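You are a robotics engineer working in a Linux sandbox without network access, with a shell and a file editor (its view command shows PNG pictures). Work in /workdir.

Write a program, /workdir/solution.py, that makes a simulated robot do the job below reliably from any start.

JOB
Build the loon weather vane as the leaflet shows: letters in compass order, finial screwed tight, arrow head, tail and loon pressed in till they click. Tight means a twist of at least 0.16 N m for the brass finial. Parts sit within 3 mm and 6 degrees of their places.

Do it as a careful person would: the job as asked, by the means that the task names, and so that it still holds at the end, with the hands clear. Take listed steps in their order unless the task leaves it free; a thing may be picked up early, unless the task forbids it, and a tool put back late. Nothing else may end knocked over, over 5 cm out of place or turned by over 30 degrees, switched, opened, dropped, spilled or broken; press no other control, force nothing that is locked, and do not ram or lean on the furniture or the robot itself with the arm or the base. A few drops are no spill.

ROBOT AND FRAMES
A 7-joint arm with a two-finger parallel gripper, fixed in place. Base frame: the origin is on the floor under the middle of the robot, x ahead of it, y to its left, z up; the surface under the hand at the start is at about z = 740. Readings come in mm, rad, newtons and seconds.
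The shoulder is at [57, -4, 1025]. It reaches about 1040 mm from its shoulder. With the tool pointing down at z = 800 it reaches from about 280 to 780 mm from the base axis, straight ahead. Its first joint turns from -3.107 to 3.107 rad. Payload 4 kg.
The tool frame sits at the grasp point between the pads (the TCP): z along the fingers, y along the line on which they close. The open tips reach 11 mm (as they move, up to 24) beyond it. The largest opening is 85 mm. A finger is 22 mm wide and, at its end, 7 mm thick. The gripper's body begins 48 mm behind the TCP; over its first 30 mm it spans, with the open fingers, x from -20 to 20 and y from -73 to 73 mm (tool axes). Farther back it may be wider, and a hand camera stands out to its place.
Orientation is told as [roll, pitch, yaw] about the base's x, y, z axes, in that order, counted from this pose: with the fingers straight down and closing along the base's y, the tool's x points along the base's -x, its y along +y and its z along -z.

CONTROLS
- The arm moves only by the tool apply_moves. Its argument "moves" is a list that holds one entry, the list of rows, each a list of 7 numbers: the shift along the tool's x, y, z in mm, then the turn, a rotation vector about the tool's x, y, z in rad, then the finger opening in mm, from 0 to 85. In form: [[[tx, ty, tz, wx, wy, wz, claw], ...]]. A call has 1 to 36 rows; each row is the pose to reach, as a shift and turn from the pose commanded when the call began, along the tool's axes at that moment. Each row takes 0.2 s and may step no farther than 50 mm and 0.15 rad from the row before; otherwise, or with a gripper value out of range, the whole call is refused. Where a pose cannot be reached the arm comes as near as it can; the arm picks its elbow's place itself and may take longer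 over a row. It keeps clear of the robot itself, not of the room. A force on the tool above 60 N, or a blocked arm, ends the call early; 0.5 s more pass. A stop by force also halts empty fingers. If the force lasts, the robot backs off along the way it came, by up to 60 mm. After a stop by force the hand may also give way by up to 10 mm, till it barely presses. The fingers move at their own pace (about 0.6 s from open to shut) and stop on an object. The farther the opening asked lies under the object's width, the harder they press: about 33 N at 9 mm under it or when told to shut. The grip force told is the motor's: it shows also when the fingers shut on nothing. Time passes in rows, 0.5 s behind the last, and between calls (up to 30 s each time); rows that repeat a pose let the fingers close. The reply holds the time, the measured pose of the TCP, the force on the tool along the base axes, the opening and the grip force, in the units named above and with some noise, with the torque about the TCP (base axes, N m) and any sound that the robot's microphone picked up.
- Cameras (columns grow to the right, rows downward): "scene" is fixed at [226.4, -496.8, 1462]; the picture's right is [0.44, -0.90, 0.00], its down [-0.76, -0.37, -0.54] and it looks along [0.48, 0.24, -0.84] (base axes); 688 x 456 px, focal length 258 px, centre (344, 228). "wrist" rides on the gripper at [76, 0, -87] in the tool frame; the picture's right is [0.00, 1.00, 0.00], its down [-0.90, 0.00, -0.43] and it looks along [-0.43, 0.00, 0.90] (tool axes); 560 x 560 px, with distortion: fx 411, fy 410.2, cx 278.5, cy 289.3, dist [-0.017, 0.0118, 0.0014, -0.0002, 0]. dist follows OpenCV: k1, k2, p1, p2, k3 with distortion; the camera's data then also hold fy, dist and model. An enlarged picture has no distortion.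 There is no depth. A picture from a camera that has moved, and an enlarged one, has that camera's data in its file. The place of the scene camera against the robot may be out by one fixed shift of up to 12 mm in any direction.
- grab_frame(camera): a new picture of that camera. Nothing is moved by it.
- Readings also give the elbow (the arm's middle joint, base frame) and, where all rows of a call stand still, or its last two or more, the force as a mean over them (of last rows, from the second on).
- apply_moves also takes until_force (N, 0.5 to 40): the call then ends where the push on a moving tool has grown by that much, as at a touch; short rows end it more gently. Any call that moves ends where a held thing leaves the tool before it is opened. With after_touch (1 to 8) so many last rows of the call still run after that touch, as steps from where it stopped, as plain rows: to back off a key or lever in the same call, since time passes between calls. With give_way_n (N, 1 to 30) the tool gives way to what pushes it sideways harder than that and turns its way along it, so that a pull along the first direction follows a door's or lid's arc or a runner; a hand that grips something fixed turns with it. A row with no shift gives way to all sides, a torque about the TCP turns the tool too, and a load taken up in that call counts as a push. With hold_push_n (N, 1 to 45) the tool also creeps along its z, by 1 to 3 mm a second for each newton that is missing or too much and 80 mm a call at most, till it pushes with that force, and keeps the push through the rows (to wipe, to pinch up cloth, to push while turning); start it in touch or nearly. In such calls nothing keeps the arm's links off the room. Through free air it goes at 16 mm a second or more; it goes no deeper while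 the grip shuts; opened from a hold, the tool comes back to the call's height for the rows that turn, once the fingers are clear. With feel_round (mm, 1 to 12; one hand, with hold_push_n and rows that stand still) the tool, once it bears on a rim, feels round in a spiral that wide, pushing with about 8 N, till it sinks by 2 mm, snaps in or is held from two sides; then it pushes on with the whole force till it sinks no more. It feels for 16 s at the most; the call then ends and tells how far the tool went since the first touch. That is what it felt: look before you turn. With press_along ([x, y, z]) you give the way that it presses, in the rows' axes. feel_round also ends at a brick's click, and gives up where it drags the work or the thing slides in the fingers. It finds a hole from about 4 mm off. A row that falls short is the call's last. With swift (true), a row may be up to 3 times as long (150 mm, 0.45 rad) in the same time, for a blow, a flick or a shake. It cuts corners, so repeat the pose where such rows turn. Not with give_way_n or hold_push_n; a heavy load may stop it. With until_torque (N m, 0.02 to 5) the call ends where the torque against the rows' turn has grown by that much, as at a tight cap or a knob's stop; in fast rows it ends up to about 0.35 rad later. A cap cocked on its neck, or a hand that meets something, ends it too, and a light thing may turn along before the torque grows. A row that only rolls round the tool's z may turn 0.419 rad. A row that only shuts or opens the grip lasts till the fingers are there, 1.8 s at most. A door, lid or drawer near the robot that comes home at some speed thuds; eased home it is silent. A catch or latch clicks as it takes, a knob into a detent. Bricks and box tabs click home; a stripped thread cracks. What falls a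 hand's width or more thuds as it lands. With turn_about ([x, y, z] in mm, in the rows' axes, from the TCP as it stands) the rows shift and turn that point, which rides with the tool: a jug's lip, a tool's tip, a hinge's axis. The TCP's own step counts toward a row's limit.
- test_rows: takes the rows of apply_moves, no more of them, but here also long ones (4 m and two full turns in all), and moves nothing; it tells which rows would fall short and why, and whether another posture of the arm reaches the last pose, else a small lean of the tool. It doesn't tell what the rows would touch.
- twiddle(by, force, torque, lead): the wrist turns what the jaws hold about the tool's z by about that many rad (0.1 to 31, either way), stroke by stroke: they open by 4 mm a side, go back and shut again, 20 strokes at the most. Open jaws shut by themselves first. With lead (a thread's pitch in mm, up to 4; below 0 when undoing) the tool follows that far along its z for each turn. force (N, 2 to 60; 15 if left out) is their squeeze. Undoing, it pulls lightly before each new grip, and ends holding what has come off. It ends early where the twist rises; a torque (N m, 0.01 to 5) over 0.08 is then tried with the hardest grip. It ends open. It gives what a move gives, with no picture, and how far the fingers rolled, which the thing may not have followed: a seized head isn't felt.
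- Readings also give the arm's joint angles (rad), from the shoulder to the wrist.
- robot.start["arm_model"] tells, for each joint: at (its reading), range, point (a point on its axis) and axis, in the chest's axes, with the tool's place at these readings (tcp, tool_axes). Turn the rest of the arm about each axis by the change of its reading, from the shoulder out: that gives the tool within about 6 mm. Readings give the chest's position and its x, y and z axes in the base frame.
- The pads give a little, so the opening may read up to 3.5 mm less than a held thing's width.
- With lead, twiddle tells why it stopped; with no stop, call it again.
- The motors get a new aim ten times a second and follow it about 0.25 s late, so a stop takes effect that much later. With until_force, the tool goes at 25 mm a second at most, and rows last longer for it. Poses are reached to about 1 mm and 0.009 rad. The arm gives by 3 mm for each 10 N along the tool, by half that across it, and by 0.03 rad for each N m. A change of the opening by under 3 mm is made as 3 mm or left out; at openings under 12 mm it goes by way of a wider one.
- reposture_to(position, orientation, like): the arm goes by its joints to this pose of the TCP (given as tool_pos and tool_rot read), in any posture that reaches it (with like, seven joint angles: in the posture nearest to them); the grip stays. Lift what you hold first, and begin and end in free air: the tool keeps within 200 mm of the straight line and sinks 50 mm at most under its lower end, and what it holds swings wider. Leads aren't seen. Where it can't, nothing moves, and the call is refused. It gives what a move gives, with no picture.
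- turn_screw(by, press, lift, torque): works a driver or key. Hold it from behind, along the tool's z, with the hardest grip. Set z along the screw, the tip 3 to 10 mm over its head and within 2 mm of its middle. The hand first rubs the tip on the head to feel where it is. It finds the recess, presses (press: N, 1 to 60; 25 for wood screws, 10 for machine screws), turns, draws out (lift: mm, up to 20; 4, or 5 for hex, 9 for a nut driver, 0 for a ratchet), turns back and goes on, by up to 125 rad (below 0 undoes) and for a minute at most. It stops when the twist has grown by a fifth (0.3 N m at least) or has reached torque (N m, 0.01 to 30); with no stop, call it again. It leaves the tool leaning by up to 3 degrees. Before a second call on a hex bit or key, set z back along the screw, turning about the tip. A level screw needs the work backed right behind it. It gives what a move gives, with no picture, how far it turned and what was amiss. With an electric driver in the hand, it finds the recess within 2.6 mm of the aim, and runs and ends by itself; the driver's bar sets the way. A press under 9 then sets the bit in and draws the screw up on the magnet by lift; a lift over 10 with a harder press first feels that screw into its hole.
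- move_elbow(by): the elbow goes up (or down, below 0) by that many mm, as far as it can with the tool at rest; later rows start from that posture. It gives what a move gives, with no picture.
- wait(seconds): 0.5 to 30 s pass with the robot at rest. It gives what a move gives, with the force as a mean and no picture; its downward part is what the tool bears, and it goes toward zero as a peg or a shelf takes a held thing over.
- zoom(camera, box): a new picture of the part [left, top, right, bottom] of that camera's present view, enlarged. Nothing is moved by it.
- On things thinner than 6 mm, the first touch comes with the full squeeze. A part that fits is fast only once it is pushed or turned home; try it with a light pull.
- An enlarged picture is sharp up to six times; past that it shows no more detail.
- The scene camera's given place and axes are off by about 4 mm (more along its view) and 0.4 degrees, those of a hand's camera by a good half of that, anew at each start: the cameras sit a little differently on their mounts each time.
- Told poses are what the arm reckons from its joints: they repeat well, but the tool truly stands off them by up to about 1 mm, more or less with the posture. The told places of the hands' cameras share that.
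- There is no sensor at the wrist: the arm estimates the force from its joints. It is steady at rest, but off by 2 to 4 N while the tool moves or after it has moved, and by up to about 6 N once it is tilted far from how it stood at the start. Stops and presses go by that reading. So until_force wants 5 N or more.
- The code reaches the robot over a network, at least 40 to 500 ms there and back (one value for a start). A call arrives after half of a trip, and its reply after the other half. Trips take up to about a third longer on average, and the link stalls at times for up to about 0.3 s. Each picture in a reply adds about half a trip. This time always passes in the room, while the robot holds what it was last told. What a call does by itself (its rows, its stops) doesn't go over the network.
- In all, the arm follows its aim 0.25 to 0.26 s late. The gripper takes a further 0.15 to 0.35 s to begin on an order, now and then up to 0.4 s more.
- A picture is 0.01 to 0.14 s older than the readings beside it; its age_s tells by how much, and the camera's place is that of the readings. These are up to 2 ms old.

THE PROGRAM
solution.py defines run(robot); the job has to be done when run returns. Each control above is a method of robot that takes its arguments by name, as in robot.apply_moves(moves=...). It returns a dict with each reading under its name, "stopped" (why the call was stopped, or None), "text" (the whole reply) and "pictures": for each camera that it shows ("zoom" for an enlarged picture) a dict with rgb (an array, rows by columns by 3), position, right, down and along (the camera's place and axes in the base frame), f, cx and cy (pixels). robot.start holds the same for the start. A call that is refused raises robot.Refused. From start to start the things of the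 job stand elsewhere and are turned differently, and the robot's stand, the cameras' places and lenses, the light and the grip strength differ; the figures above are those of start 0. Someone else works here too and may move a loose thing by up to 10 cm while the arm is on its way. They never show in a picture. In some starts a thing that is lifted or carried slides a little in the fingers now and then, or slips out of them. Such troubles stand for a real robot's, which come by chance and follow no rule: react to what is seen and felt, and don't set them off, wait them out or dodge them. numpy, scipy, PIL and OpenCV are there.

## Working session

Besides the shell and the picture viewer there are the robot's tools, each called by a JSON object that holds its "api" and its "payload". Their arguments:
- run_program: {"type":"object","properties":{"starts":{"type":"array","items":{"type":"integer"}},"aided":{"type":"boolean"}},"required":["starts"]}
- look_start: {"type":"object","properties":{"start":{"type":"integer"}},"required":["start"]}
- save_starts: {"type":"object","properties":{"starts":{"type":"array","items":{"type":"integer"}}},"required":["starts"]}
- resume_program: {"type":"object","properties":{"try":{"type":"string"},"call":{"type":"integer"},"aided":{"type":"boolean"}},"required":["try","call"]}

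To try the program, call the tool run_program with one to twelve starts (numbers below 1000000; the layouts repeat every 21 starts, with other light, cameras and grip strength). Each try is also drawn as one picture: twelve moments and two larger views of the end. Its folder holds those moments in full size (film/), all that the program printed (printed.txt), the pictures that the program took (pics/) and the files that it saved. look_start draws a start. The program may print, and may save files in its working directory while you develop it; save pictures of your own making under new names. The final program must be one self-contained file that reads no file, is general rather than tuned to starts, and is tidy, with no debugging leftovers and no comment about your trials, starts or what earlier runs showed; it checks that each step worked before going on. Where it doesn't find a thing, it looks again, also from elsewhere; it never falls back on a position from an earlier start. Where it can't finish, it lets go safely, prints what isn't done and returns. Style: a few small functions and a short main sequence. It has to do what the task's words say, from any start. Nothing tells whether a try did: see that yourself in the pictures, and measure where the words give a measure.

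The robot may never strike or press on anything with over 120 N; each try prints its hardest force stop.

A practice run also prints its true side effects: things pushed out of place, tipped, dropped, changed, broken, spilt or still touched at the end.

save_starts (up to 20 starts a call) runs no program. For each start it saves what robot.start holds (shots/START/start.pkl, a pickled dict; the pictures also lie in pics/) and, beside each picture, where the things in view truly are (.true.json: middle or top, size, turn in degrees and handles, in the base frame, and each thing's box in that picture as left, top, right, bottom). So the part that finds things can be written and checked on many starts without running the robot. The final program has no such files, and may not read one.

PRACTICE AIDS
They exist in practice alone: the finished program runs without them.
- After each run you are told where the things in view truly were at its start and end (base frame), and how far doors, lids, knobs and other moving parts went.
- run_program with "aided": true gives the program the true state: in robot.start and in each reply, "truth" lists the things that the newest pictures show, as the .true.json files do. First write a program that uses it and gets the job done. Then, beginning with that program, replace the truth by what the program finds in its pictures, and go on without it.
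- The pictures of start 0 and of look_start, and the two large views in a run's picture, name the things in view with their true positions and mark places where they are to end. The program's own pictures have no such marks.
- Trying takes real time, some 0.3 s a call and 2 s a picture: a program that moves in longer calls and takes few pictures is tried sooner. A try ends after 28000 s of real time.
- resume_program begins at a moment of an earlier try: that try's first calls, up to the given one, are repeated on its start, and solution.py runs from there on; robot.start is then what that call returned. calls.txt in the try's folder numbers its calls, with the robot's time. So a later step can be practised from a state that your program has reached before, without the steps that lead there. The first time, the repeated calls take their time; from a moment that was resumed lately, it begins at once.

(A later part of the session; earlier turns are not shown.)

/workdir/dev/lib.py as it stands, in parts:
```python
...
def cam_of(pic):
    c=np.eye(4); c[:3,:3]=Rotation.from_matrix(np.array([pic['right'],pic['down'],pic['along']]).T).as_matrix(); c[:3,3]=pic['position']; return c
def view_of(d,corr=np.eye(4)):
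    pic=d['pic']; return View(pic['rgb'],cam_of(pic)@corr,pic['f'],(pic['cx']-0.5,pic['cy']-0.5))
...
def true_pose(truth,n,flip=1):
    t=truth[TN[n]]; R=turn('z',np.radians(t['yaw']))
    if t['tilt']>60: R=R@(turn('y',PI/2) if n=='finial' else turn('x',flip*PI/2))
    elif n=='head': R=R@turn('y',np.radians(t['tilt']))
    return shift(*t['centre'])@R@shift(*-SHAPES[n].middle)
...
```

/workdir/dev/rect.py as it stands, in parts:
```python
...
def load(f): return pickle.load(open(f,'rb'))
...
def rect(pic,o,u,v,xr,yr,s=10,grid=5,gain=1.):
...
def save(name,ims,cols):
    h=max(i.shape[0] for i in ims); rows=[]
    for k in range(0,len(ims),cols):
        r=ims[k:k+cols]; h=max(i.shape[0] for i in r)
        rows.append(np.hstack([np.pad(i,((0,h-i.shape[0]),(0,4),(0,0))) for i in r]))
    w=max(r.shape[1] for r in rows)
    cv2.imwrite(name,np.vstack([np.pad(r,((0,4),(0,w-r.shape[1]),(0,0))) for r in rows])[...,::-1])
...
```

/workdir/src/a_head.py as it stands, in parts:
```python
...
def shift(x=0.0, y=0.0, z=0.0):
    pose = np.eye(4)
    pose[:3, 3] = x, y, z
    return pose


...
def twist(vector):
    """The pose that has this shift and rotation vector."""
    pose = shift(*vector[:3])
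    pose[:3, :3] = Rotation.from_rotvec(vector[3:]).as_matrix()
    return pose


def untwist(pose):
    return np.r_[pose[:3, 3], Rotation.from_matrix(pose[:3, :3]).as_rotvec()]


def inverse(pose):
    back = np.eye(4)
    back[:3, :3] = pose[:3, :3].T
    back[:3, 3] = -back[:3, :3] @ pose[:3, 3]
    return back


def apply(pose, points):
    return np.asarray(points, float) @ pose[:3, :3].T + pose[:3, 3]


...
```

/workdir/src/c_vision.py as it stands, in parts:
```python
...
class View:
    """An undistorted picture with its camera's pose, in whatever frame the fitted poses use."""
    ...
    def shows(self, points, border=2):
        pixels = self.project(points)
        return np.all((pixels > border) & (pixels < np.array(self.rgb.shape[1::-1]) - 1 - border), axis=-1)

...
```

```bash
cd /workdir && cat dev/base0.py dev/lib.py dev/rect.py dev/mont.py; cat solution.py | tail -60; head -3 runs/009_start*/printed.txt
```

```text
import numpy as np, time, json, pickle
from scipy.spatial.transform import Rotation as Rot
from PIL import Image
R0=np.diag([-1.,1,-1])
def Rz(a): c,s=np.cos(a),np.sin(a); return np.array([[c,-s,0],[s,c,0],[0,0,1]])
def Ry(a): c,s=np.cos(a),np.sin(a); return np.array([[c,0,s],[0,1,0],[-s,0,c]])
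def hand(h,t=0.): return Rz(h)@Ry(-t)@np.diag([1.,-1,-1])
def rot_of(r): return Rot.from_euler('xyz',r['tool_rot']).as_matrix()@R0
CAM=np.array([76.,0,-87]); ALONG=np.array([-0.4319,0,0.9019])
SH=np.array([60.,0,1025]); L1,L2,L3=420.8,314.3,309.5
def ik(p,R):
    w=np.array(p)-L3*R[:,2]-SH; d=np.linalg.norm(w)
    c=(d*d-L1*L1-L2*L2)/(2*L1*L2)
    if c>0.999 or c<-0.81: return None
    q4=np.arccos(c); q1=np.arctan2(w[1],w[0]); q2=np.arctan2(np.hypot(w[0],w[1]),w[2])-np.arctan2(L2*np.sin(q4),L1+L2*c)
    M=(Rz(q1)@Ry(q2+q4)).T@R@Rz(-np.pi)
    if M[2,2]<np.cos(2.0): return None
    return np.array([q1,q2,0,q4,-np.arctan2(M[1,2],M[0,2]),np.arccos(M[2,2]),-np.arctan2(M[2,1],-M[2,0])])
def fk(q):
    A=Rz(q[0])@Ry(q[1]); B=A@Rz(-q[2])@Ry(q[3]); C=B@Rz(-q[4])@Ry(q[5])@Rz(np.pi-q[6])
    return SH+L1*A[:,2]+L2*B[:,2]+L3*C[:,2],C
def az(p): return np.arctan2(p[1],p[0]-60)
class Arm:
    def __init__(s,robot):
        s.robot=robot; s.r=robot.start; s.grip=85.; s.truth={}
        s.note(robot.start)
    def note(s,r):
        for t in r.get('truth') or []: s.truth[t['name']]=t
        if 'tool_pos' in r: s.r=r
        return r
    @property
    def p(s): return np.array(s.r['tool_pos'])
    @property
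    def R(s): return rot_of(s.r)
    @property
    def q(s): return np.array(s.r['joint angles'])
    def go(s,p,R=None,grip=None,step=45,hold=0,verbose=False,**kw):
        if grip is not None: s.grip=grip
        if R is None: R=s.R
        while True:
            d=s.R.T@(np.array(p)-s.p); w=Rot.from_matrix(s.R.T@R).as_rotvec()
            n=max(1,int(np.ceil(max(np.linalg.norm(d)/step,np.linalg.norm(w)/0.14))))
            m=min(n,36-hold)
            rows=[[*map(float,d*k/n),*map(float,w*k/n),float(s.grip)] for k in range(1,m+1)]
            rows+=[rows[-1]]*hold
            r=s.note(s.robot.apply_moves(moves=[rows],**kw))
            if verbose or r['stopped']: print(r['text'])
            if m==n or r['stopped']: return r
    def repo(s,p,R):
        q=ik(p,R)
        if q is None: print('unreachable',p); return False
        try:
            r=s.note(s.robot.reposture_to(position=[float(x) for x in p],orientation=[float(x) for x in Rot.from_matrix(R@R0).as_euler('xyz')],like=[float(x) for x in q]))
        except s.robot.Refused as e:
            print('refused',e,np.round(q,2)); return False
        print('repo',r['clock'],np.round(q,2),s.q,np.round(s.p-p,1))
        return True
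    def look(s,target,dist,h,t=0.,high=1080):
        R=hand(h,t); p=np.array(target)-R@(CAM+ALONG*dist)
        if ik(p,R) is None: print('no reach',target); return
        if high is None: return s.go(p,R)
        if s.p[2]<high-20: s.go([s.p[0],s.p[1],high])
        ph=np.array([p[0],p[1],max(high,p[2])])
        while ik(ph,R) is None: ph[:2]=SH[:2]+(ph[:2]-SH[:2])*0.97
        if s.repo(ph,R): s.go(p,R)
    def px(s,P):
        c=s.p+s.R@CAM; q=s.R.T@(np.array(P)-c)
        z=q@ALONG; return 278.5+411*q[1]/z, 289.3+411*(q@np.array([-0.9019,0,-0.4319]))/z, z
    def shot(s,name,P=None,size=60):
        if P is None:
            r=s.robot.grab_frame(camera='wrist'); pic=r['pictures']['wrist']
        else:
            u,v,z=s.px(P); h=min(279,max(411*size/2/z,46.7)); u,v=np.clip([u,v],h+.1,559.9-h)
            r=s.robot.zoom(camera='wrist',box=[float(u-h),float(v-h),float(u+h),float(v+h)]); pic=r['pictures']['zoom']
        s.note(r)
        Image.fromarray(pic['rgb']).save(name+'.png')
        pickle.dump(dict(pic=pic,p=s.p,R=s.R,truth=dict(s.truth)),open(name+'.pkl','wb'))
        return pic
    def scene(s,name,P,size):
        c=s.robot.start['pictures']['scene']; d=np.array(P)-c['position']; z=d@c['along']
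        u=c['cx']+c['f']*(d@c['right'])/z; v=c['cy']+c['f']*(d@c['down'])/z; h=c['f']*size/2/z
        r=s.robot.zoom(camera='scene',box=[float(max(0,u-1.5*h)),float(max(0,v-h)),float(min(688,u+1.5*h)),float(min(456,v+h))]); pic=r['pictures']['zoom']; s.note(r)
        Image.fromarray(pic['rgb']).save(name+'.png')
        pickle.dump(dict(pic=pic,p=s.p,R=s.R,truth=dict(s.truth)),open(name+'.pkl','wb'))
import pickle,glob,os,time
for f in sorted(glob.glob('/workdir/src/[a-y]_*.py')): exec(compile(open(f).read(),f,'exec'))
from rect import load,save,rect
def cam_of(pic):
    c=np.eye(4); c[:3,:3]=Rotation.from_matrix(np.array([pic['right'],pic['down'],pic['along']]).T).as_matrix(); c[:3,3]=pic['position']; return c
def view_of(d,corr=np.eye(4)):
    pic=d['pic']; return View(pic['rgb'],cam_of(pic)@corr,pic['f'],(pic['cx']-0.5,pic['cy']-0.5))
TN={'mast':'weather vane mast','large ball':'large copper ball','cross':'compass cross','N':'north letter','E':'east letter','S':'south letter','W':'west letter','small ball':'small copper ball','sleeve':'long brass sleeve','shaft':'arrow shaft','ring':'white bearing ring','finial':'brass finial','tail':'arrow tail','loon':'loon figure','head':'arrow head'}
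def true_pose(truth,n,flip=1):
    t=truth[TN[n]]; R=turn('z',np.radians(t['yaw']))
    if t['tilt']>60: R=R@(turn('y',PI/2) if n=='finial' else turn('x',flip*PI/2))
    elif n=='head': R=R@turn('y',np.radians(t['tilt']))
    return shift(*t['centre'])@R@shift(*-SHAPES[n].middle)
def overlay(view,shape,pose,k=1,gain=1.2,img=None):
    im=(255*(view.rgb/255.)**(1/gain)).astype(np.uint8) if img is None else img
    if k!=1 and img is None: im=cv2.resize(im,None,fx=k,fy=k,interpolation=cv2.INTER_CUBIC)
    im=np.ascontiguousarray(im)
    p,_=outline(shape,pose,view,1200)
    for u in (view.project(apply(pose,p))+0.5)*k-0.5: cv2.circle(im,tuple(np.round(u*8).astype(int)),5,(0,255,0),-1,cv2.LINE_AA,3)
    return im
np.set_printoptions(precision=3,suppress=True,linewidth=170)
import pickle,numpy as np,cv2
def load(f): return pickle.load(open(f,'rb'))
def proj(pic,P):
    d=P-pic['position']; z=d@pic['along']
    return np.stack([pic['cx']+pic['f']*(d@pic['right'])/z, pic['cy']+pic.get('fy',pic['f'])*(d@pic['down'])/z],-1)
def rect(pic,o,u,v,xr,yr,s=10,grid=5,gain=1.):
    xs=np.arange(xr[0],xr[1],1/s); ys=np.arange(yr[1],yr[0],-1/s)
    X,Y=np.meshgrid(xs,ys); P=np.array(o)+X[...,None]*np.array(u)+Y[...,None]*np.array(v)
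    m=proj(pic,P).astype(np.float32)-0.5
    im=cv2.remap(pic['rgb'],m[...,0],m[...,1],cv2.INTER_CUBIC)
    im=(255*(im/255.)**(1/gain)).astype(np.uint8)
    ov=im.copy()
    for x in range(int(np.ceil(xr[0]/grid))*grid,int(xr[1]),grid):
        c=int(round((x-xr[0])*s)); cv2.line(ov,(c,0),(c,im.shape[0]),(0,0,255) if x%10==0 else (0,255,255),1)
        if x%10==0: cv2.putText(im,str(x),(c+2,12),0,0.45,(0,0,255),1); cv2.putText(ov,str(x),(c+2,12),0,0.45,(0,0,255),1)
    for y in range(int(np.ceil(yr[0]/grid))*grid,int(yr[1]),grid):
        c=int(round((yr[1]-y)*s)); cv2.line(ov,(0,c),(im.shape[1],c),(0,0,255) if y%10==0 else (0,255,255),1)
        if y%10==0: cv2.putText(im,str(y),(2,c-2),0,0.45,(0,0,255),1); cv2.putText(ov,str(y),(2,c-2),0,0.45,(0,0,255),1)
    return cv2.addWeighted(im,0.65,ov,0.35,0)
def save(name,ims,cols):
    h=max(i.shape[0] for i in ims); rows=[]
    for k in range(0,len(ims),cols):
        r=ims[k:k+cols]; h=max(i.shape[0] for i in r)
        rows.append(np.hstack([np.pad(i,((0,h-i.shape[0]),(0,4),(0,0))) for i in r]))
    w=max(r.shape[1] for r in rows)
    cv2.imwrite(name,np.vstack([np.pad(r,((0,4),(0,w-r.shape[1]),(0,0))) for r in rows])[...,::-1])
def dirv(deg): a=np.radians(deg); return np.array([np.cos(a),np.sin(a),0])
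Z=np.array([0,0,1.])
import sys,numpy as np
from PIL import Image,ImageDraw
import os
out=sys.argv[1]; cols=int(sys.argv[2]); sz=int(sys.argv[3]); fs=sys.argv[4:]
rows=(len(fs)+cols-1)//cols
M=Image.new('RGB',(cols*sz,rows*sz))
for i,f in enumerate(fs):
    im=Image.open(f).convert('RGB'); k=sz/max(im.size); im=im.resize((int(im.width*k),int(im.height*k)),Image.LANCZOS)
    ImageDraw.Draw(im).text((3,3),os.path.basename(f)[:-4],fill=(255,0,0))
    M.paste(im,((i%cols)*sz,(i//cols)*sz))
M.save(out)
            if m==n or r['stopped']: return r
    def repo(s,p,R):
        q=ik(p,R)
        if q is None: print('unreachable',p); return False
        try:
            r=s.note(s.robot.reposture_to(position=[float(x) for x in p],orientation=[float(x) for x in Rot.from_matrix(R@R0).as_euler('xyz')],like=[float(x) for x in q]))
        except s.robot.Refused as e:
            print('refused',e,np.round(q,2)); return False
        print('repo',r['clock'],np.round(q,2),s.q,np.round(s.p-p,1))
        return True
    def look(s,target,dist,h,t=0.,high=1080):
        R=hand(h,t); p=np.array(target)-R@(CAM+ALONG*dist)
        if ik(p,R) is None: print('no reach',target); return
        if high is None: return s.go(p,R)
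        if s.p[2]<high-20: s.go([s.p[0],s.p[1],high])
        ph=np.array([p[0],p[1],max(high,p[2])])
        while ik(ph,R) is None: ph[:2]=SH[:2]+(ph[:2]-SH[:2])*0.97
        if s.repo(ph,R): s.go(p,R)
    def px(s,P):
        c=s.p+s.R@CAM; q=s.R.T@(np.array(P)-c)
        z=q@ALONG; return 278.5+411*q[1]/z, 289.3+411*(q@np.array([-0.9019,0,-0.4319]))/z, z
    def shot(s,name,P=None,size=60):
        if P is None:
            r=s.robot.grab_frame(camera='wrist'); pic=r['pictures']['wrist']
        else:
            u,v,z=s.px(P); h=min(279,max(411*size/2/z,46.7)); u,v=np.clip([u,v],h+.1,559.9-h)
            r=s.robot.zoom(camera='wrist',box=[float(u-h),float(v-h),float(u+h),float(v+h)]); pic=r['pictures']['zoom']
        s.note(r)
        Image.fromarray(pic['rgb']).save(name+'.png')
        pickle.dump(dict(pic=pic,p=s.p,R=s.R,truth=dict(s.truth)),open(name+'.pkl','wb'))
        return pic
    def scene(s,name,P,size):
        c=s.robot.start['pictures']['scene']; d=np.array(P)-c['position']; z=d@c['along']
        u=c['cx']+c['f']*(d@c['right'])/z; v=c['cy']+c['f']*(d@c['down'])/z; h=c['f']*size/2/z
        r=s.robot.zoom(camera='scene',box=[float(max(0,u-1.5*h)),float(max(0,v-h)),float(min(688,u+1.5*h)),float(min(456,v+h))]); pic=r['pictures']['zoom']; s.note(r)
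        Image.fromarray(pic['rgb']).save(name+'.png')
        pickle.dump(dict(pic=pic,p=s.p,R=s.R,truth=dict(s.truth)),open(name+'.pkl','wb'))
def run(robot):
    a=Arm(robot); T=a.truth
    C=lambda n:np.array(T[n]['centre'])
    m=C('weather vane mast')
    n=min(['large copper ball','small copper ball','long brass sleeve'],key=lambda n:abs(np.hypot(*(C(n)-SH)[:2])-430)+(1000 if np.hypot(*(C(n)-m)[:2])<200 else 0))
    c=C(n); print(n,c)
    a.go([a.p[0],a.p[1],1120])
    k=0
    for h,t,d in [(-2.4,0.1,250),(-1.2,0.1,250),(0,0.1,250),(1.2,0.1,250),(2.4,0.1,250),(2.4,0.1,400),(1.2,0.6,250),(0,0.45,190),(0,0.45,380),(-1.2,0.6,250),(-2.4,-0.3,250),(0,-0.15,250)]:
        a.look(c,d,az(c)+h,t,high=1120); a.shot(f'cal{k}',c,60); k+=1
    a.look(c+[40,90,0],250,az(c),0.45,high=1120); a.shot(f'cal{k}',c,60); k+=1
    a.look(c+[-40,-90,0],250,az(c),0.45,high=None); a.shot(f'cal{k}',c,60); k+=1
    for g in (85,50,20,0,85):
        r=a.go(a.p,grip=g); r=a.note(robot.wait(seconds=0.5)); print(g,r['grip_width'])
        for s in ((1,-1) if g>30 else (0,)):
            a.shot(f'fin{k}_{g}_{s}',a.p+a.R@np.array([3,s*(g/2+3),-3]),55)
            d=pickle.load(open(f'fin{k}_{g}_{s}.pkl','rb')); d['g']=r['grip_width']; pickle.dump(d,open(f'fin{k}_{g}_{s}.pkl','wb'))
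        k+=1
    r=robot.zoom(camera='wrist',box=[0,0,560,560]); print(r['text'],{k:v for k,v in r['pictures']['zoom'].items() if k!='rgb'},list(r))
    r=robot.zoom(camera='wrist',box=[100,200,300,400]); print(r['text'],{k:v for k,v in r['pictures']['zoom'].items() if k!='rgb'})
    p=a.p; R=a.R
    for d in ([0.3,0,0],[0.3,0,0],[0,0.3,0],[0,0.3,0],[0,-0.3,0],[0,0,0],[0,0,0],[0,0,0.3],[0,0,0.3],[0,0,0.3],[2,0,0],[-2,0,0],[20,0,0],[0,0,0],[-20,0,0],[0,0,0]):
        r=a.note(robot.apply_moves(moves=[[[*d,0,0,0,85]]])); print(d,np.round(R.T@(a.p-p),2),r['tool_rot'],r['contact_force'],r['clock'])
==> runs/009_start0/printed.txt <==
large copper ball [ 378. -157.  765.]
repo 16.1 [-0.43  0.12  0.    1.5   0.07  1.6  -2.42] [-0.48   0.124 -0.045  1.492  0.068  1.604 -2.424] [ 0.2 -0.5  0.1]
repo 24.3 [-0.42  0.09  0.    1.54  0.09  1.49 -1.24] [-0.468  0.086 -0.042  1.536  0.096  1.487 -1.241] [-0.2  0.3  0.1]

==> runs/009_start11/printed.txt <==
small copper ball [448.  38. 758.]
repo 14.4 [ 0.12  0.2   0.    1.4   0.07  1.62 -2.42] [ 0.147  0.206  0.042  1.393  0.056  1.62  -2.402] [ 0.1 -0.   0.1]
repo 23.0 [ 0.13  0.17  0.    1.44  0.09  1.5  -1.24] [ 0.098  0.171 -0.028  1.435  0.094  1.503 -1.239] [-0.2  0.1  0.2]

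==> runs/009_start13/printed.txt <==
small copper ball [ 448. -244.  758.]
repo 16.3 [-0.54  0.37  0.    1.16  0.07  1.68 -2.41] [-0.553  0.374 -0.007  1.159  0.063  1.682 -2.41 ] [0.1 0.2 0.4]
repo 24.1 [-0.53  0.34  0.    1.21  0.09  1.56 -1.23] [-0.525  0.335  0.023  1.218  0.086  1.552 -1.215] [-0.1 -0.1  0. ]

==> runs/009_start2/printed.txt <==
large copper ball [326. 175. 765.]
repo 14.2 [ 0.61  0.03  0.    1.59  0.07  1.59 -2.43] [ 0.735  0.031  0.138  1.595  0.059  1.593 -2.414] [-0.1 -0.3  0. ]
repo 22.4 [ 0.62  0.    0.    1.63  0.09  1.48 -1.25] [ 0.688  0.     0.075  1.627  0.093  1.485 -1.239] [-0.1 -0.2 -0.2]
```

View /workdir/start0/pics/000_scene.png

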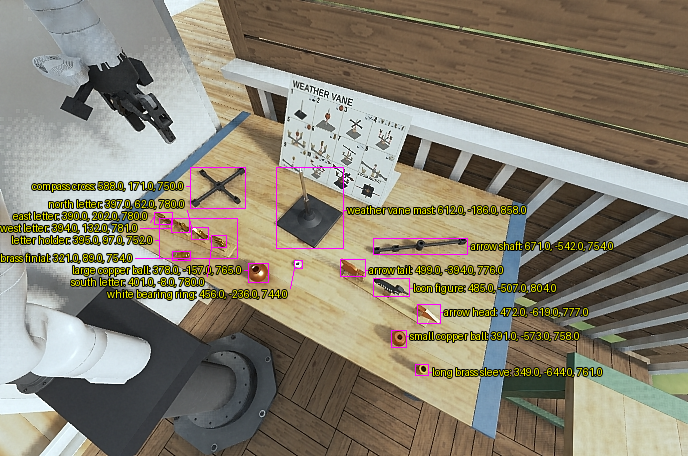

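View /workdir/start0/pics/000_wrist.png

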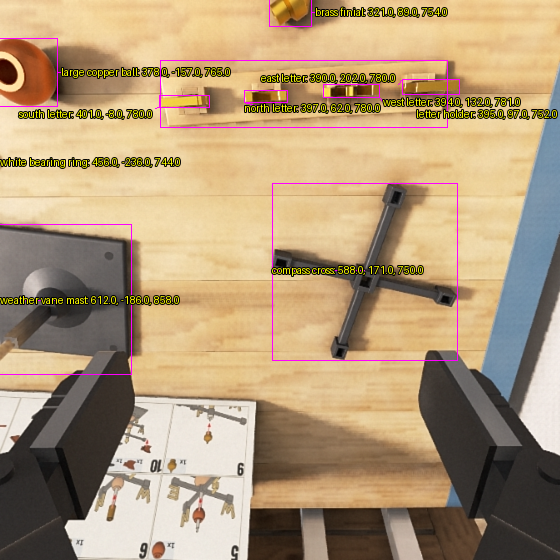

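```bash
cd /workdir && python dev/mont.py v/m.png 4 400 runs/009_start0/fin*.png runs/009_start2/fin14*.png runs/009_start11/fin14*.png; python dev/mont.py v/m2.png 7 220 runs/009_start0/cal{0..13}.png runs/009_start13/cal{0..13}.png; tail -22 runs/009_start0/printed.txt | cut -c1-400
```

```text
50 50.4
20 20.4
0 0.0
85 85.2
0.99 times; it has an f, cx and cy of its own {'position': array([ 336.8, -245.1, 1015.7]), 'right': array([-4.427e-01, -8.967e-01, -6.000e-04]), 'down': array([-0.8966,  0.4427, -0.0111]), 'along': array([ 0.0102, -0.0043, -1.    ]), 'f': 407.8, 'cx': 278.2, 'cy': 290.2, 'age_s': 0.026} ['stopped', 'text', '0.99 times; it has an f, cx and cy of its own', 'truth', 'pictures']
2.79 times; it has an f, cx and cy of its own {'position': array([ 336.8, -245.1, 1015.7]), 'right': array([-4.427e-01, -8.967e-01, -6.000e-04]), 'down': array([-0.8966,  0.4427, -0.011 ]), 'along': array([ 0.0101, -0.0043, -1.    ]), 'f': 1145.0, 'cx': 499.5, 'cy': 250.4, 'age_s': 0.034}
[0.3, 0, 0] [0.04 0.09 0.02] [0.0, 0.456, 2.683] [2.1, -0.2, 1.4] 129.7
[0.3, 0, 0] [0.04 0.09 0.02] [0.0, 0.456, 2.683] [2.0, -0.2, 1.4] 130.6
[0, 0.3, 0] [0.97 0.41 0.25] [0.0, 0.456, 2.683] [1.6, -0.1, 1.5] 131.5
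[0, 0.3, 0] [0.77 0.27 0.26] [0.0, 0.456, 2.683] [1.5, 0.0, 1.5] 132.4
[0, -0.3, 0] [0.81 0.36 0.28] [0.0, 0.456, 2.683] [1.6, 0.0, 1.5] 133.2
[0, 0, 0] [0.77 0.27 0.26] [0.0, 0.456, 2.683] [1.4, -0.3, 1.4] 134.1
[0, 0, 0] [0.77 0.27 0.26] [0.0, 0.456, 2.683] [1.6, -0.1, 1.4] 135.0
[0, 0, 0.3] [0.81 0.36 0.28] [0.0, 0.456, 2.683] [1.6, -0.2, 1.3] 135.8
[0, 0, 0.3] [0.16 0.32 1.3 ] [0.0, 0.454, 2.683] [0.3, -1.1, 1.3] 136.8
[0, 0, 0.3] [0.36 0.45 1.29] [0.0, 0.456, 2.682] [0.5, -1.1, 1.4] 137.6
[2, 0, 0] [2.66 0.51 0.97] [0.0, 0.456, 2.682] [0.2, -0.6, 0.5] 138.5
[-2, 0, 0] [0.59 0.27 1.63] [0.0, 0.454, 2.683] [1.2, -0.2, 0.4] 139.3
[20, 0, 0] [20.41  0.41  1.65] [0.0, 0.454, 2.685] [1.0, -0.3, 0.5] 140.2
[0, 0, 0] [20.12  0.41  1.74] [0.001, 0.454, 2.682] [0.8, -0.3, 0.5] 141.1
[-20, 0, 0] [0.45 0.14 1.  ] [0.0, 0.456, 2.682] [1.6, -1.7, 1.0] 141.9
[0, 0, 0] [0.87 0.32 0.87] [0.0, 0.456, 2.682] [2.0, -1.6, 0.9] 142.8
```

View /workdir/v/m.png

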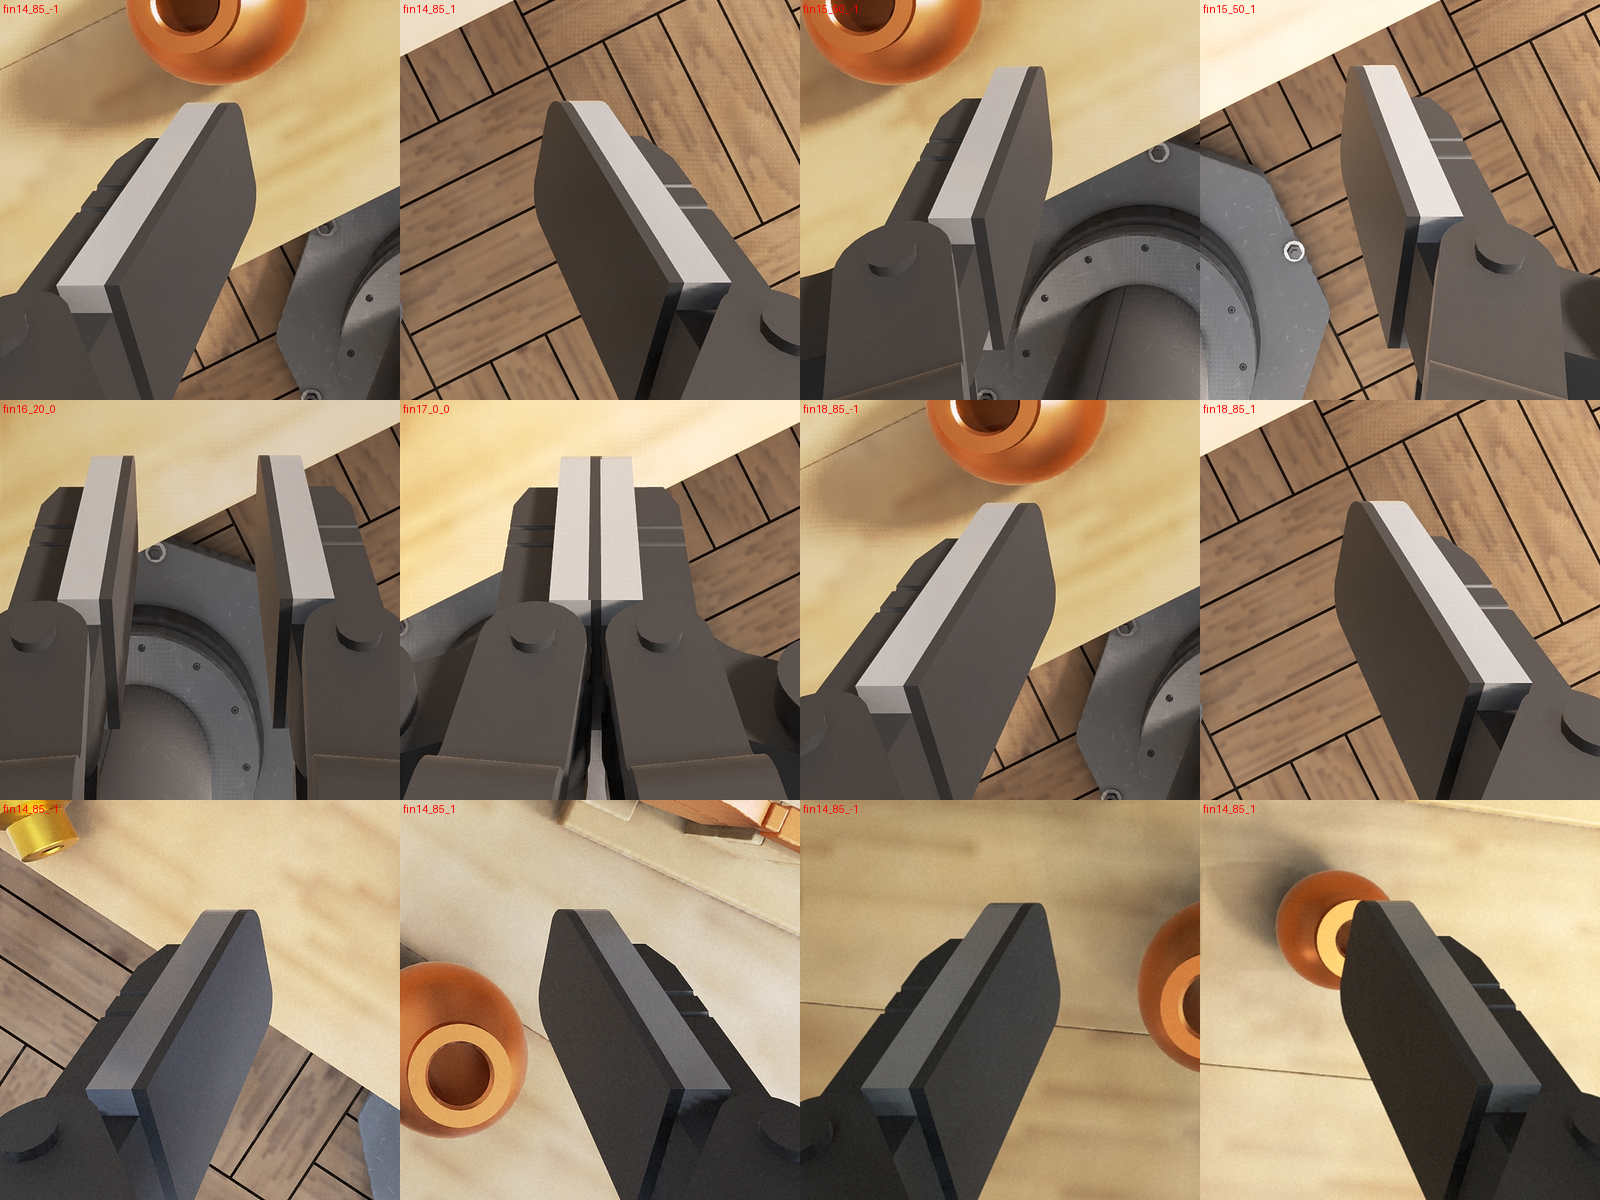

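View /workdir/v/m2.png

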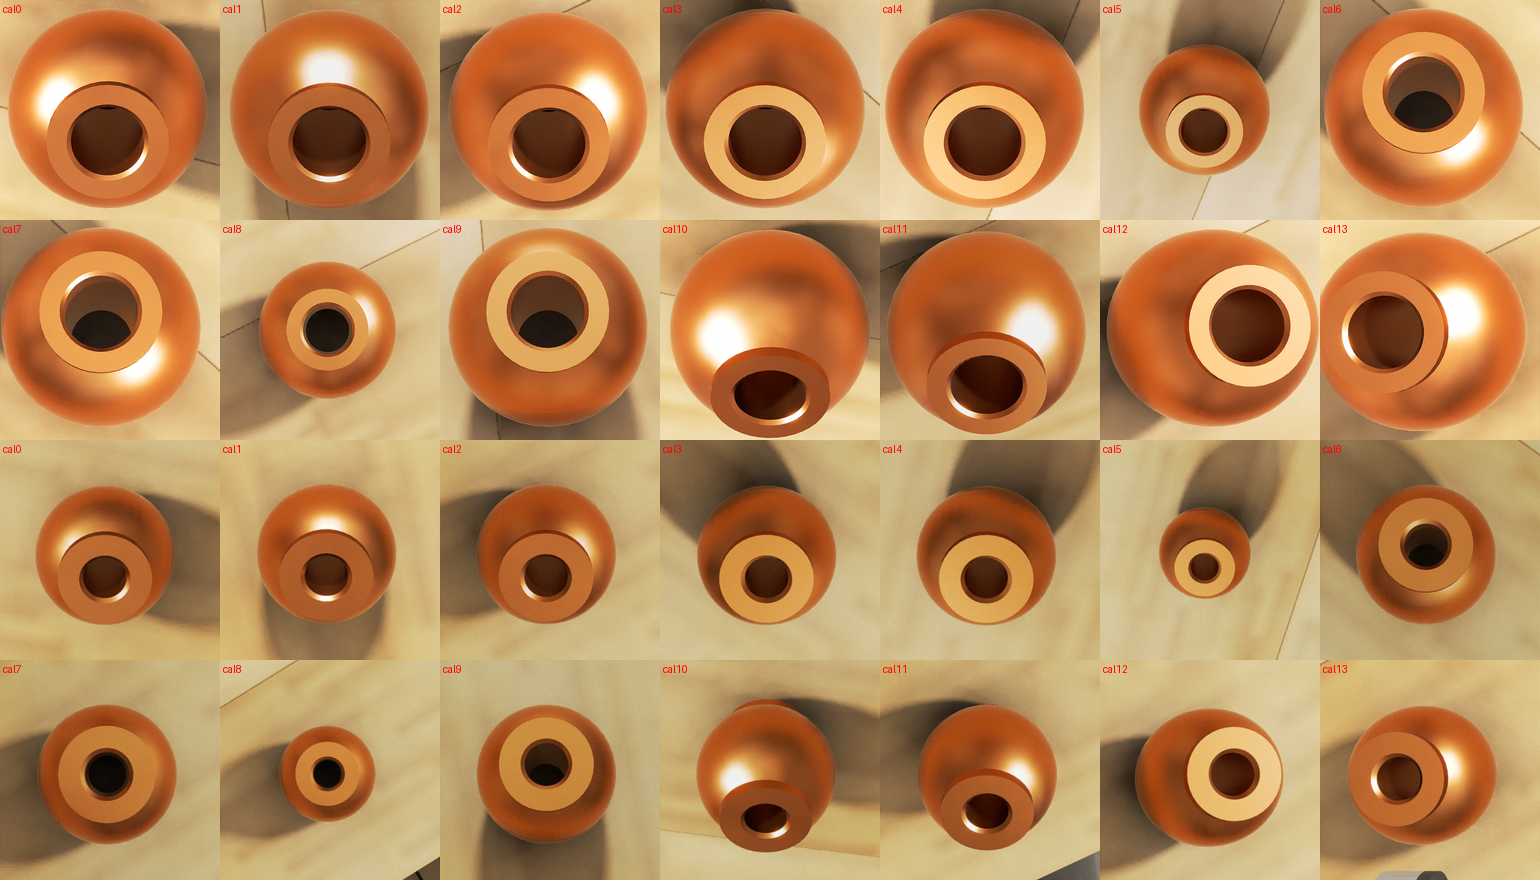

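```bash
cd /workdir/dev && cat > cal.py <<'EOF'
from lib import *
from scipy.optimize import least_squares
out={}
for st,n in ((0,'large ball'),(2,'large ball'),(13,'small ball'),(11,'small ball')):
    sh=SHAPES[n]; obs=[]
    for k in range(14):
        d=load(f'../runs/009_start{st}/cal{k}.pkl'); v=view_of(d)
        P=true_pose(d['truth'],n)
        if not v.shows(apply(P,sh.middle),60): continue
        P2,q=fit(sh,P,[v],[6,6,0,0,0,0]); P2,q=fit(sh,P2,[v],[3,3,3,0,0,0])
        c=apply(P2,sh.middle); loc=apply(inverse(v.camera),c)
        obs.append((v.camera,loc,q,k))
    c0=apply(P,sh.middle)
    def res(x):
        C=twist(x[:6]*[1,1,1,.001,.001,.001]); r=[]
        for cam,loc,q,k in obs:
            l=apply(inverse(cam@C),c0+x[6:9]); r.append(np.r_[(l[:2]/l[2]-loc[:2]/loc[2])*l[2],(l[2]-loc[2]*(1+x[9]*.01))*0.15])
        return np.r_[np.concatenate(r),x[:3]/3*.2,x[3:6]/4*.2]
    s=least_squares(res,np.zeros(10))
    cov=np.linalg.inv(s.jac.T@s.jac)*0.2**2
    print(st,n,len(obs),s.x,'\n  sd',np.sqrt(np.diag(cov)))
    r=s.fun[:-6].reshape(-1,3); print(np.round(r.T/[[1],[1],[.15]],2), np.round([o[2] for o in obs],2))
    out[st]=twist(s.x[:6]*[1,1,1,.001,.001,.001])
pickle.dump(out,open('corr.pkl','wb'))
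EOF
python cal.py
```

```text
0 large ball 14 [0.111 1.133 0.61  1.379 2.909 3.864 0.114 0.951 0.617 0.027] 
  sd [0.294 0.296 0.409 1.056 1.055 1.35  0.062 0.057 0.214 0.181]
[[ 0.19 -0.19  0.06  0.08 -0.02 -0.13 -0.16  0.14  0.26  0.15 -0.16 -0.03 -0.09 -0.11]
 [ 0.01  0.15  0.1  -0.17 -0.06  0.11 -0.06  0.16 -0.17  0.1  -0.15  0.15 -0.04 -0.14]
 [ 0.34  0.24 -0.07  0.07  0.35  0.09 -0.07  0.02 -0.88 -0.09 -0.02  0.15  0.07  0.22]] [0.97 0.92 0.96 0.97 0.99 0.98 0.99 0.99 0.98 0.99 0.96 0.99 1.   0.93]
2 large ball 14 [-0.622 -1.344 -1.996 -2.243 -2.406  3.204  0.198 -0.385 -0.251  0.427] 
  sd [0.299 0.308 0.423 1.065 1.066 1.536 0.061 0.063 0.222 0.193]
[[-0.02  0.01 -0.02  0.11 -0.01 -0.13  0.1   0.04  0.1  -0.02 -0.03 -0.1  -0.03 -0.01]
 [ 0.12 -0.03  0.03  0.   -0.02 -0.12 -0.06 -0.06  0.18 -0.09  0.   -0.06  0.03  0.06]
 [ 0.11  0.35  0.26  0.01  0.29 -0.5   0.02  0.04 -0.52  0.26  0.01 -0.19  0.24  0.18]] [0.97 0.96 0.99 0.99 0.97 0.95 0.99 0.98 0.94 0.99 0.98 0.99 0.98 0.98]
13 small ball 14 [ 0.366 -1.332  0.246 -0.366  2.813 -3.598 -0.927  0.876 -0.007  0.049] 
  sd [0.272 0.277 0.41  0.987 0.979 1.347 0.064 0.059 0.225 0.182]
[[ 0.1  -0.1   0.04 -0.13  0.02 -0.03 -0.08 -0.18  0.05  0.29 -0.01  0.17 -0.07 -0.07]
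 [ 0.07 -0.13 -0.14  0.02 -0.17  0.3   0.1  -0.1  -0.38  0.12  0.01  0.07  0.07  0.15]
 [-0.56 -0.   -0.08  0.02  0.24  0.3   0.26 -0.08 -1.43  0.36  0.93  0.38  0.32 -0.09]] [0.96 0.95 0.97 1.   0.99 0.98 0.99 0.96 0.9  1.   0.96 0.97 0.99 0.96]
11 small ball 14 [-0.458  0.25   1.593 -4.525  1.357  2.708 -0.567  0.19  -0.566  0.122] 
  sd [0.295 0.305 0.443 1.068 1.063 1.575 0.062 0.061 0.221 0.194]
[[ 0.04 -0.25  0.06 -0.02 -0.01  0.1   0.16  0.16 -0.1   0.18 -0.23 -0.08  0.02 -0.02]
 [-0.08 -0.07  0.01  0.07 -0.   -0.14 -0.12 -0.05  0.24 -0.02 -0.05  0.14  0.04  0.04]
 [ 0.23  0.08  0.22  0.2   0.35 -0.12 -0.19 -0.2  -1.64  0.54  1.31  0.3   0.01 -0.13]] [0.99 0.99 0.99 0.99 0.98 0.97 0.99 0.99 0.97 0.99 0.93 0.99 0.64 0.65]
```

```bash
cd /workdir/dev && cat > pad.py <<'EOF'
from lib import *
corr=load('corr.pkl')
def tool_of(d):
    T=np.eye(4); T[:3,:3]=d['R']; T[:3,3]=d['p']; return T
def tview(d,c):
    pic=d['pic']; return View(pic['rgb'],inverse(tool_of(d))@cam_of(pic)@c,pic['f'],(pic['cx']-0.5,pic['cy']-0.5))
if __name__=='__main__':
  ims=[]
  for st in (0,2):
    for f in sorted(glob.glob(f'../runs/009_start{st}/fin*.pkl')):
        d=load(f); v=tview(d,corr[st])
        print(st,f[-16:],d['g'],untwist(inverse(shift(76,0,-87))@inverse(tool_of(d))@cam_of(d['pic'])), d['pic']['f'])
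  for st,f in ((0,'fin14_85_1'),(2,'fin14_85_1'),(0,'fin17_0_0'),(0,'fin16_20_0')):
    d=load(f'../runs/009_start{st}/{f}.pkl'); v=tview(d,corr[st])
    pic=dict(rgb=v.rgb,position=v.eye,right=v.camera[:3,0],down=v.camera[:3,1],along=v.camera[:3,2],f=v.focal,cx=v.centre[0]+.5,cy=v.centre[1]+.5)
    g=d['g']
    ims.append(rect(pic,[11,0,0],[0,1,0],[0,0,1],(g/2-10,g/2+20),(-35,30),s=13,grid=2,gain=1.5))
    if g>10: ims.append(rect(pic,[0,g/2,0],[1,0,0],[0,0,1],(-16,16),(-35,30),s=13,grid=2,gain=1.5))
  save('../v/m.png',ims,4)
EOF
python pad.py
```

```text
0 /fin14_85_-1.pkl 85.2 [-0.403 -0.789  0.112 -0.348 -0.349  1.543] 1085.3
0 0/fin14_85_1.pkl 85.2 [-0.443 -0.879  0.092 -0.348 -0.349  1.543] 1084.8
0 /fin15_50_-1.pkl 50.4 [-0.483 -0.969  0.073 -0.348 -0.349  1.543] 1086.6
0 0/fin15_50_1.pkl 50.4 [-0.483 -0.969  0.073 -0.348 -0.349  1.543] 1086.1
0 0/fin16_20_0.pkl 20.4 [-0.483 -0.969  0.073 -0.348 -0.349  1.543] 1087.5
0 t0/fin17_0_0.pkl 0.0 [-0.443 -0.879  0.092 -0.348 -0.349  1.543] 1087.5
0 /fin18_85_-1.pkl 85.2 [-0.403 -0.789  0.112 -0.349 -0.349  1.543] 1085.3
0 0/fin18_85_1.pkl 85.2 [-0.443 -0.879  0.092 -0.349 -0.349  1.543] 1084.8
2 /fin14_85_-1.pkl 85.1 [-0.658  0.706  0.034 -0.349 -0.35   1.544] 1085.3
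2 2/fin14_85_1.pkl 85.1 [-0.658  0.706  0.034 -0.349 -0.35   1.544] 1084.8
2 /fin15_50_-1.pkl 50.2 [-0.658  0.706  0.034 -0.349 -0.35   1.544] 1086.6
2 2/fin15_50_1.pkl 50.2 [-0.658  0.706  0.034 -0.349 -0.35   1.544] 1086.1
2 2/fin16_20_0.pkl 20.1 [-0.658  0.706  0.034 -0.349 -0.35   1.544] 1087.5
2 t2/fin17_0_0.pkl 0.0 [-0.658  0.706  0.034 -0.349 -0.35   1.544] 1087.5
2 /fin18_85_-1.pkl 85.1 [-0.658  0.706  0.034 -0.349 -0.35   1.544] 1085.3
2 2/fin18_85_1.pkl 85.1 [-0.658  0.706  0.034 -0.349 -0.35   1.544] 1084.8
```

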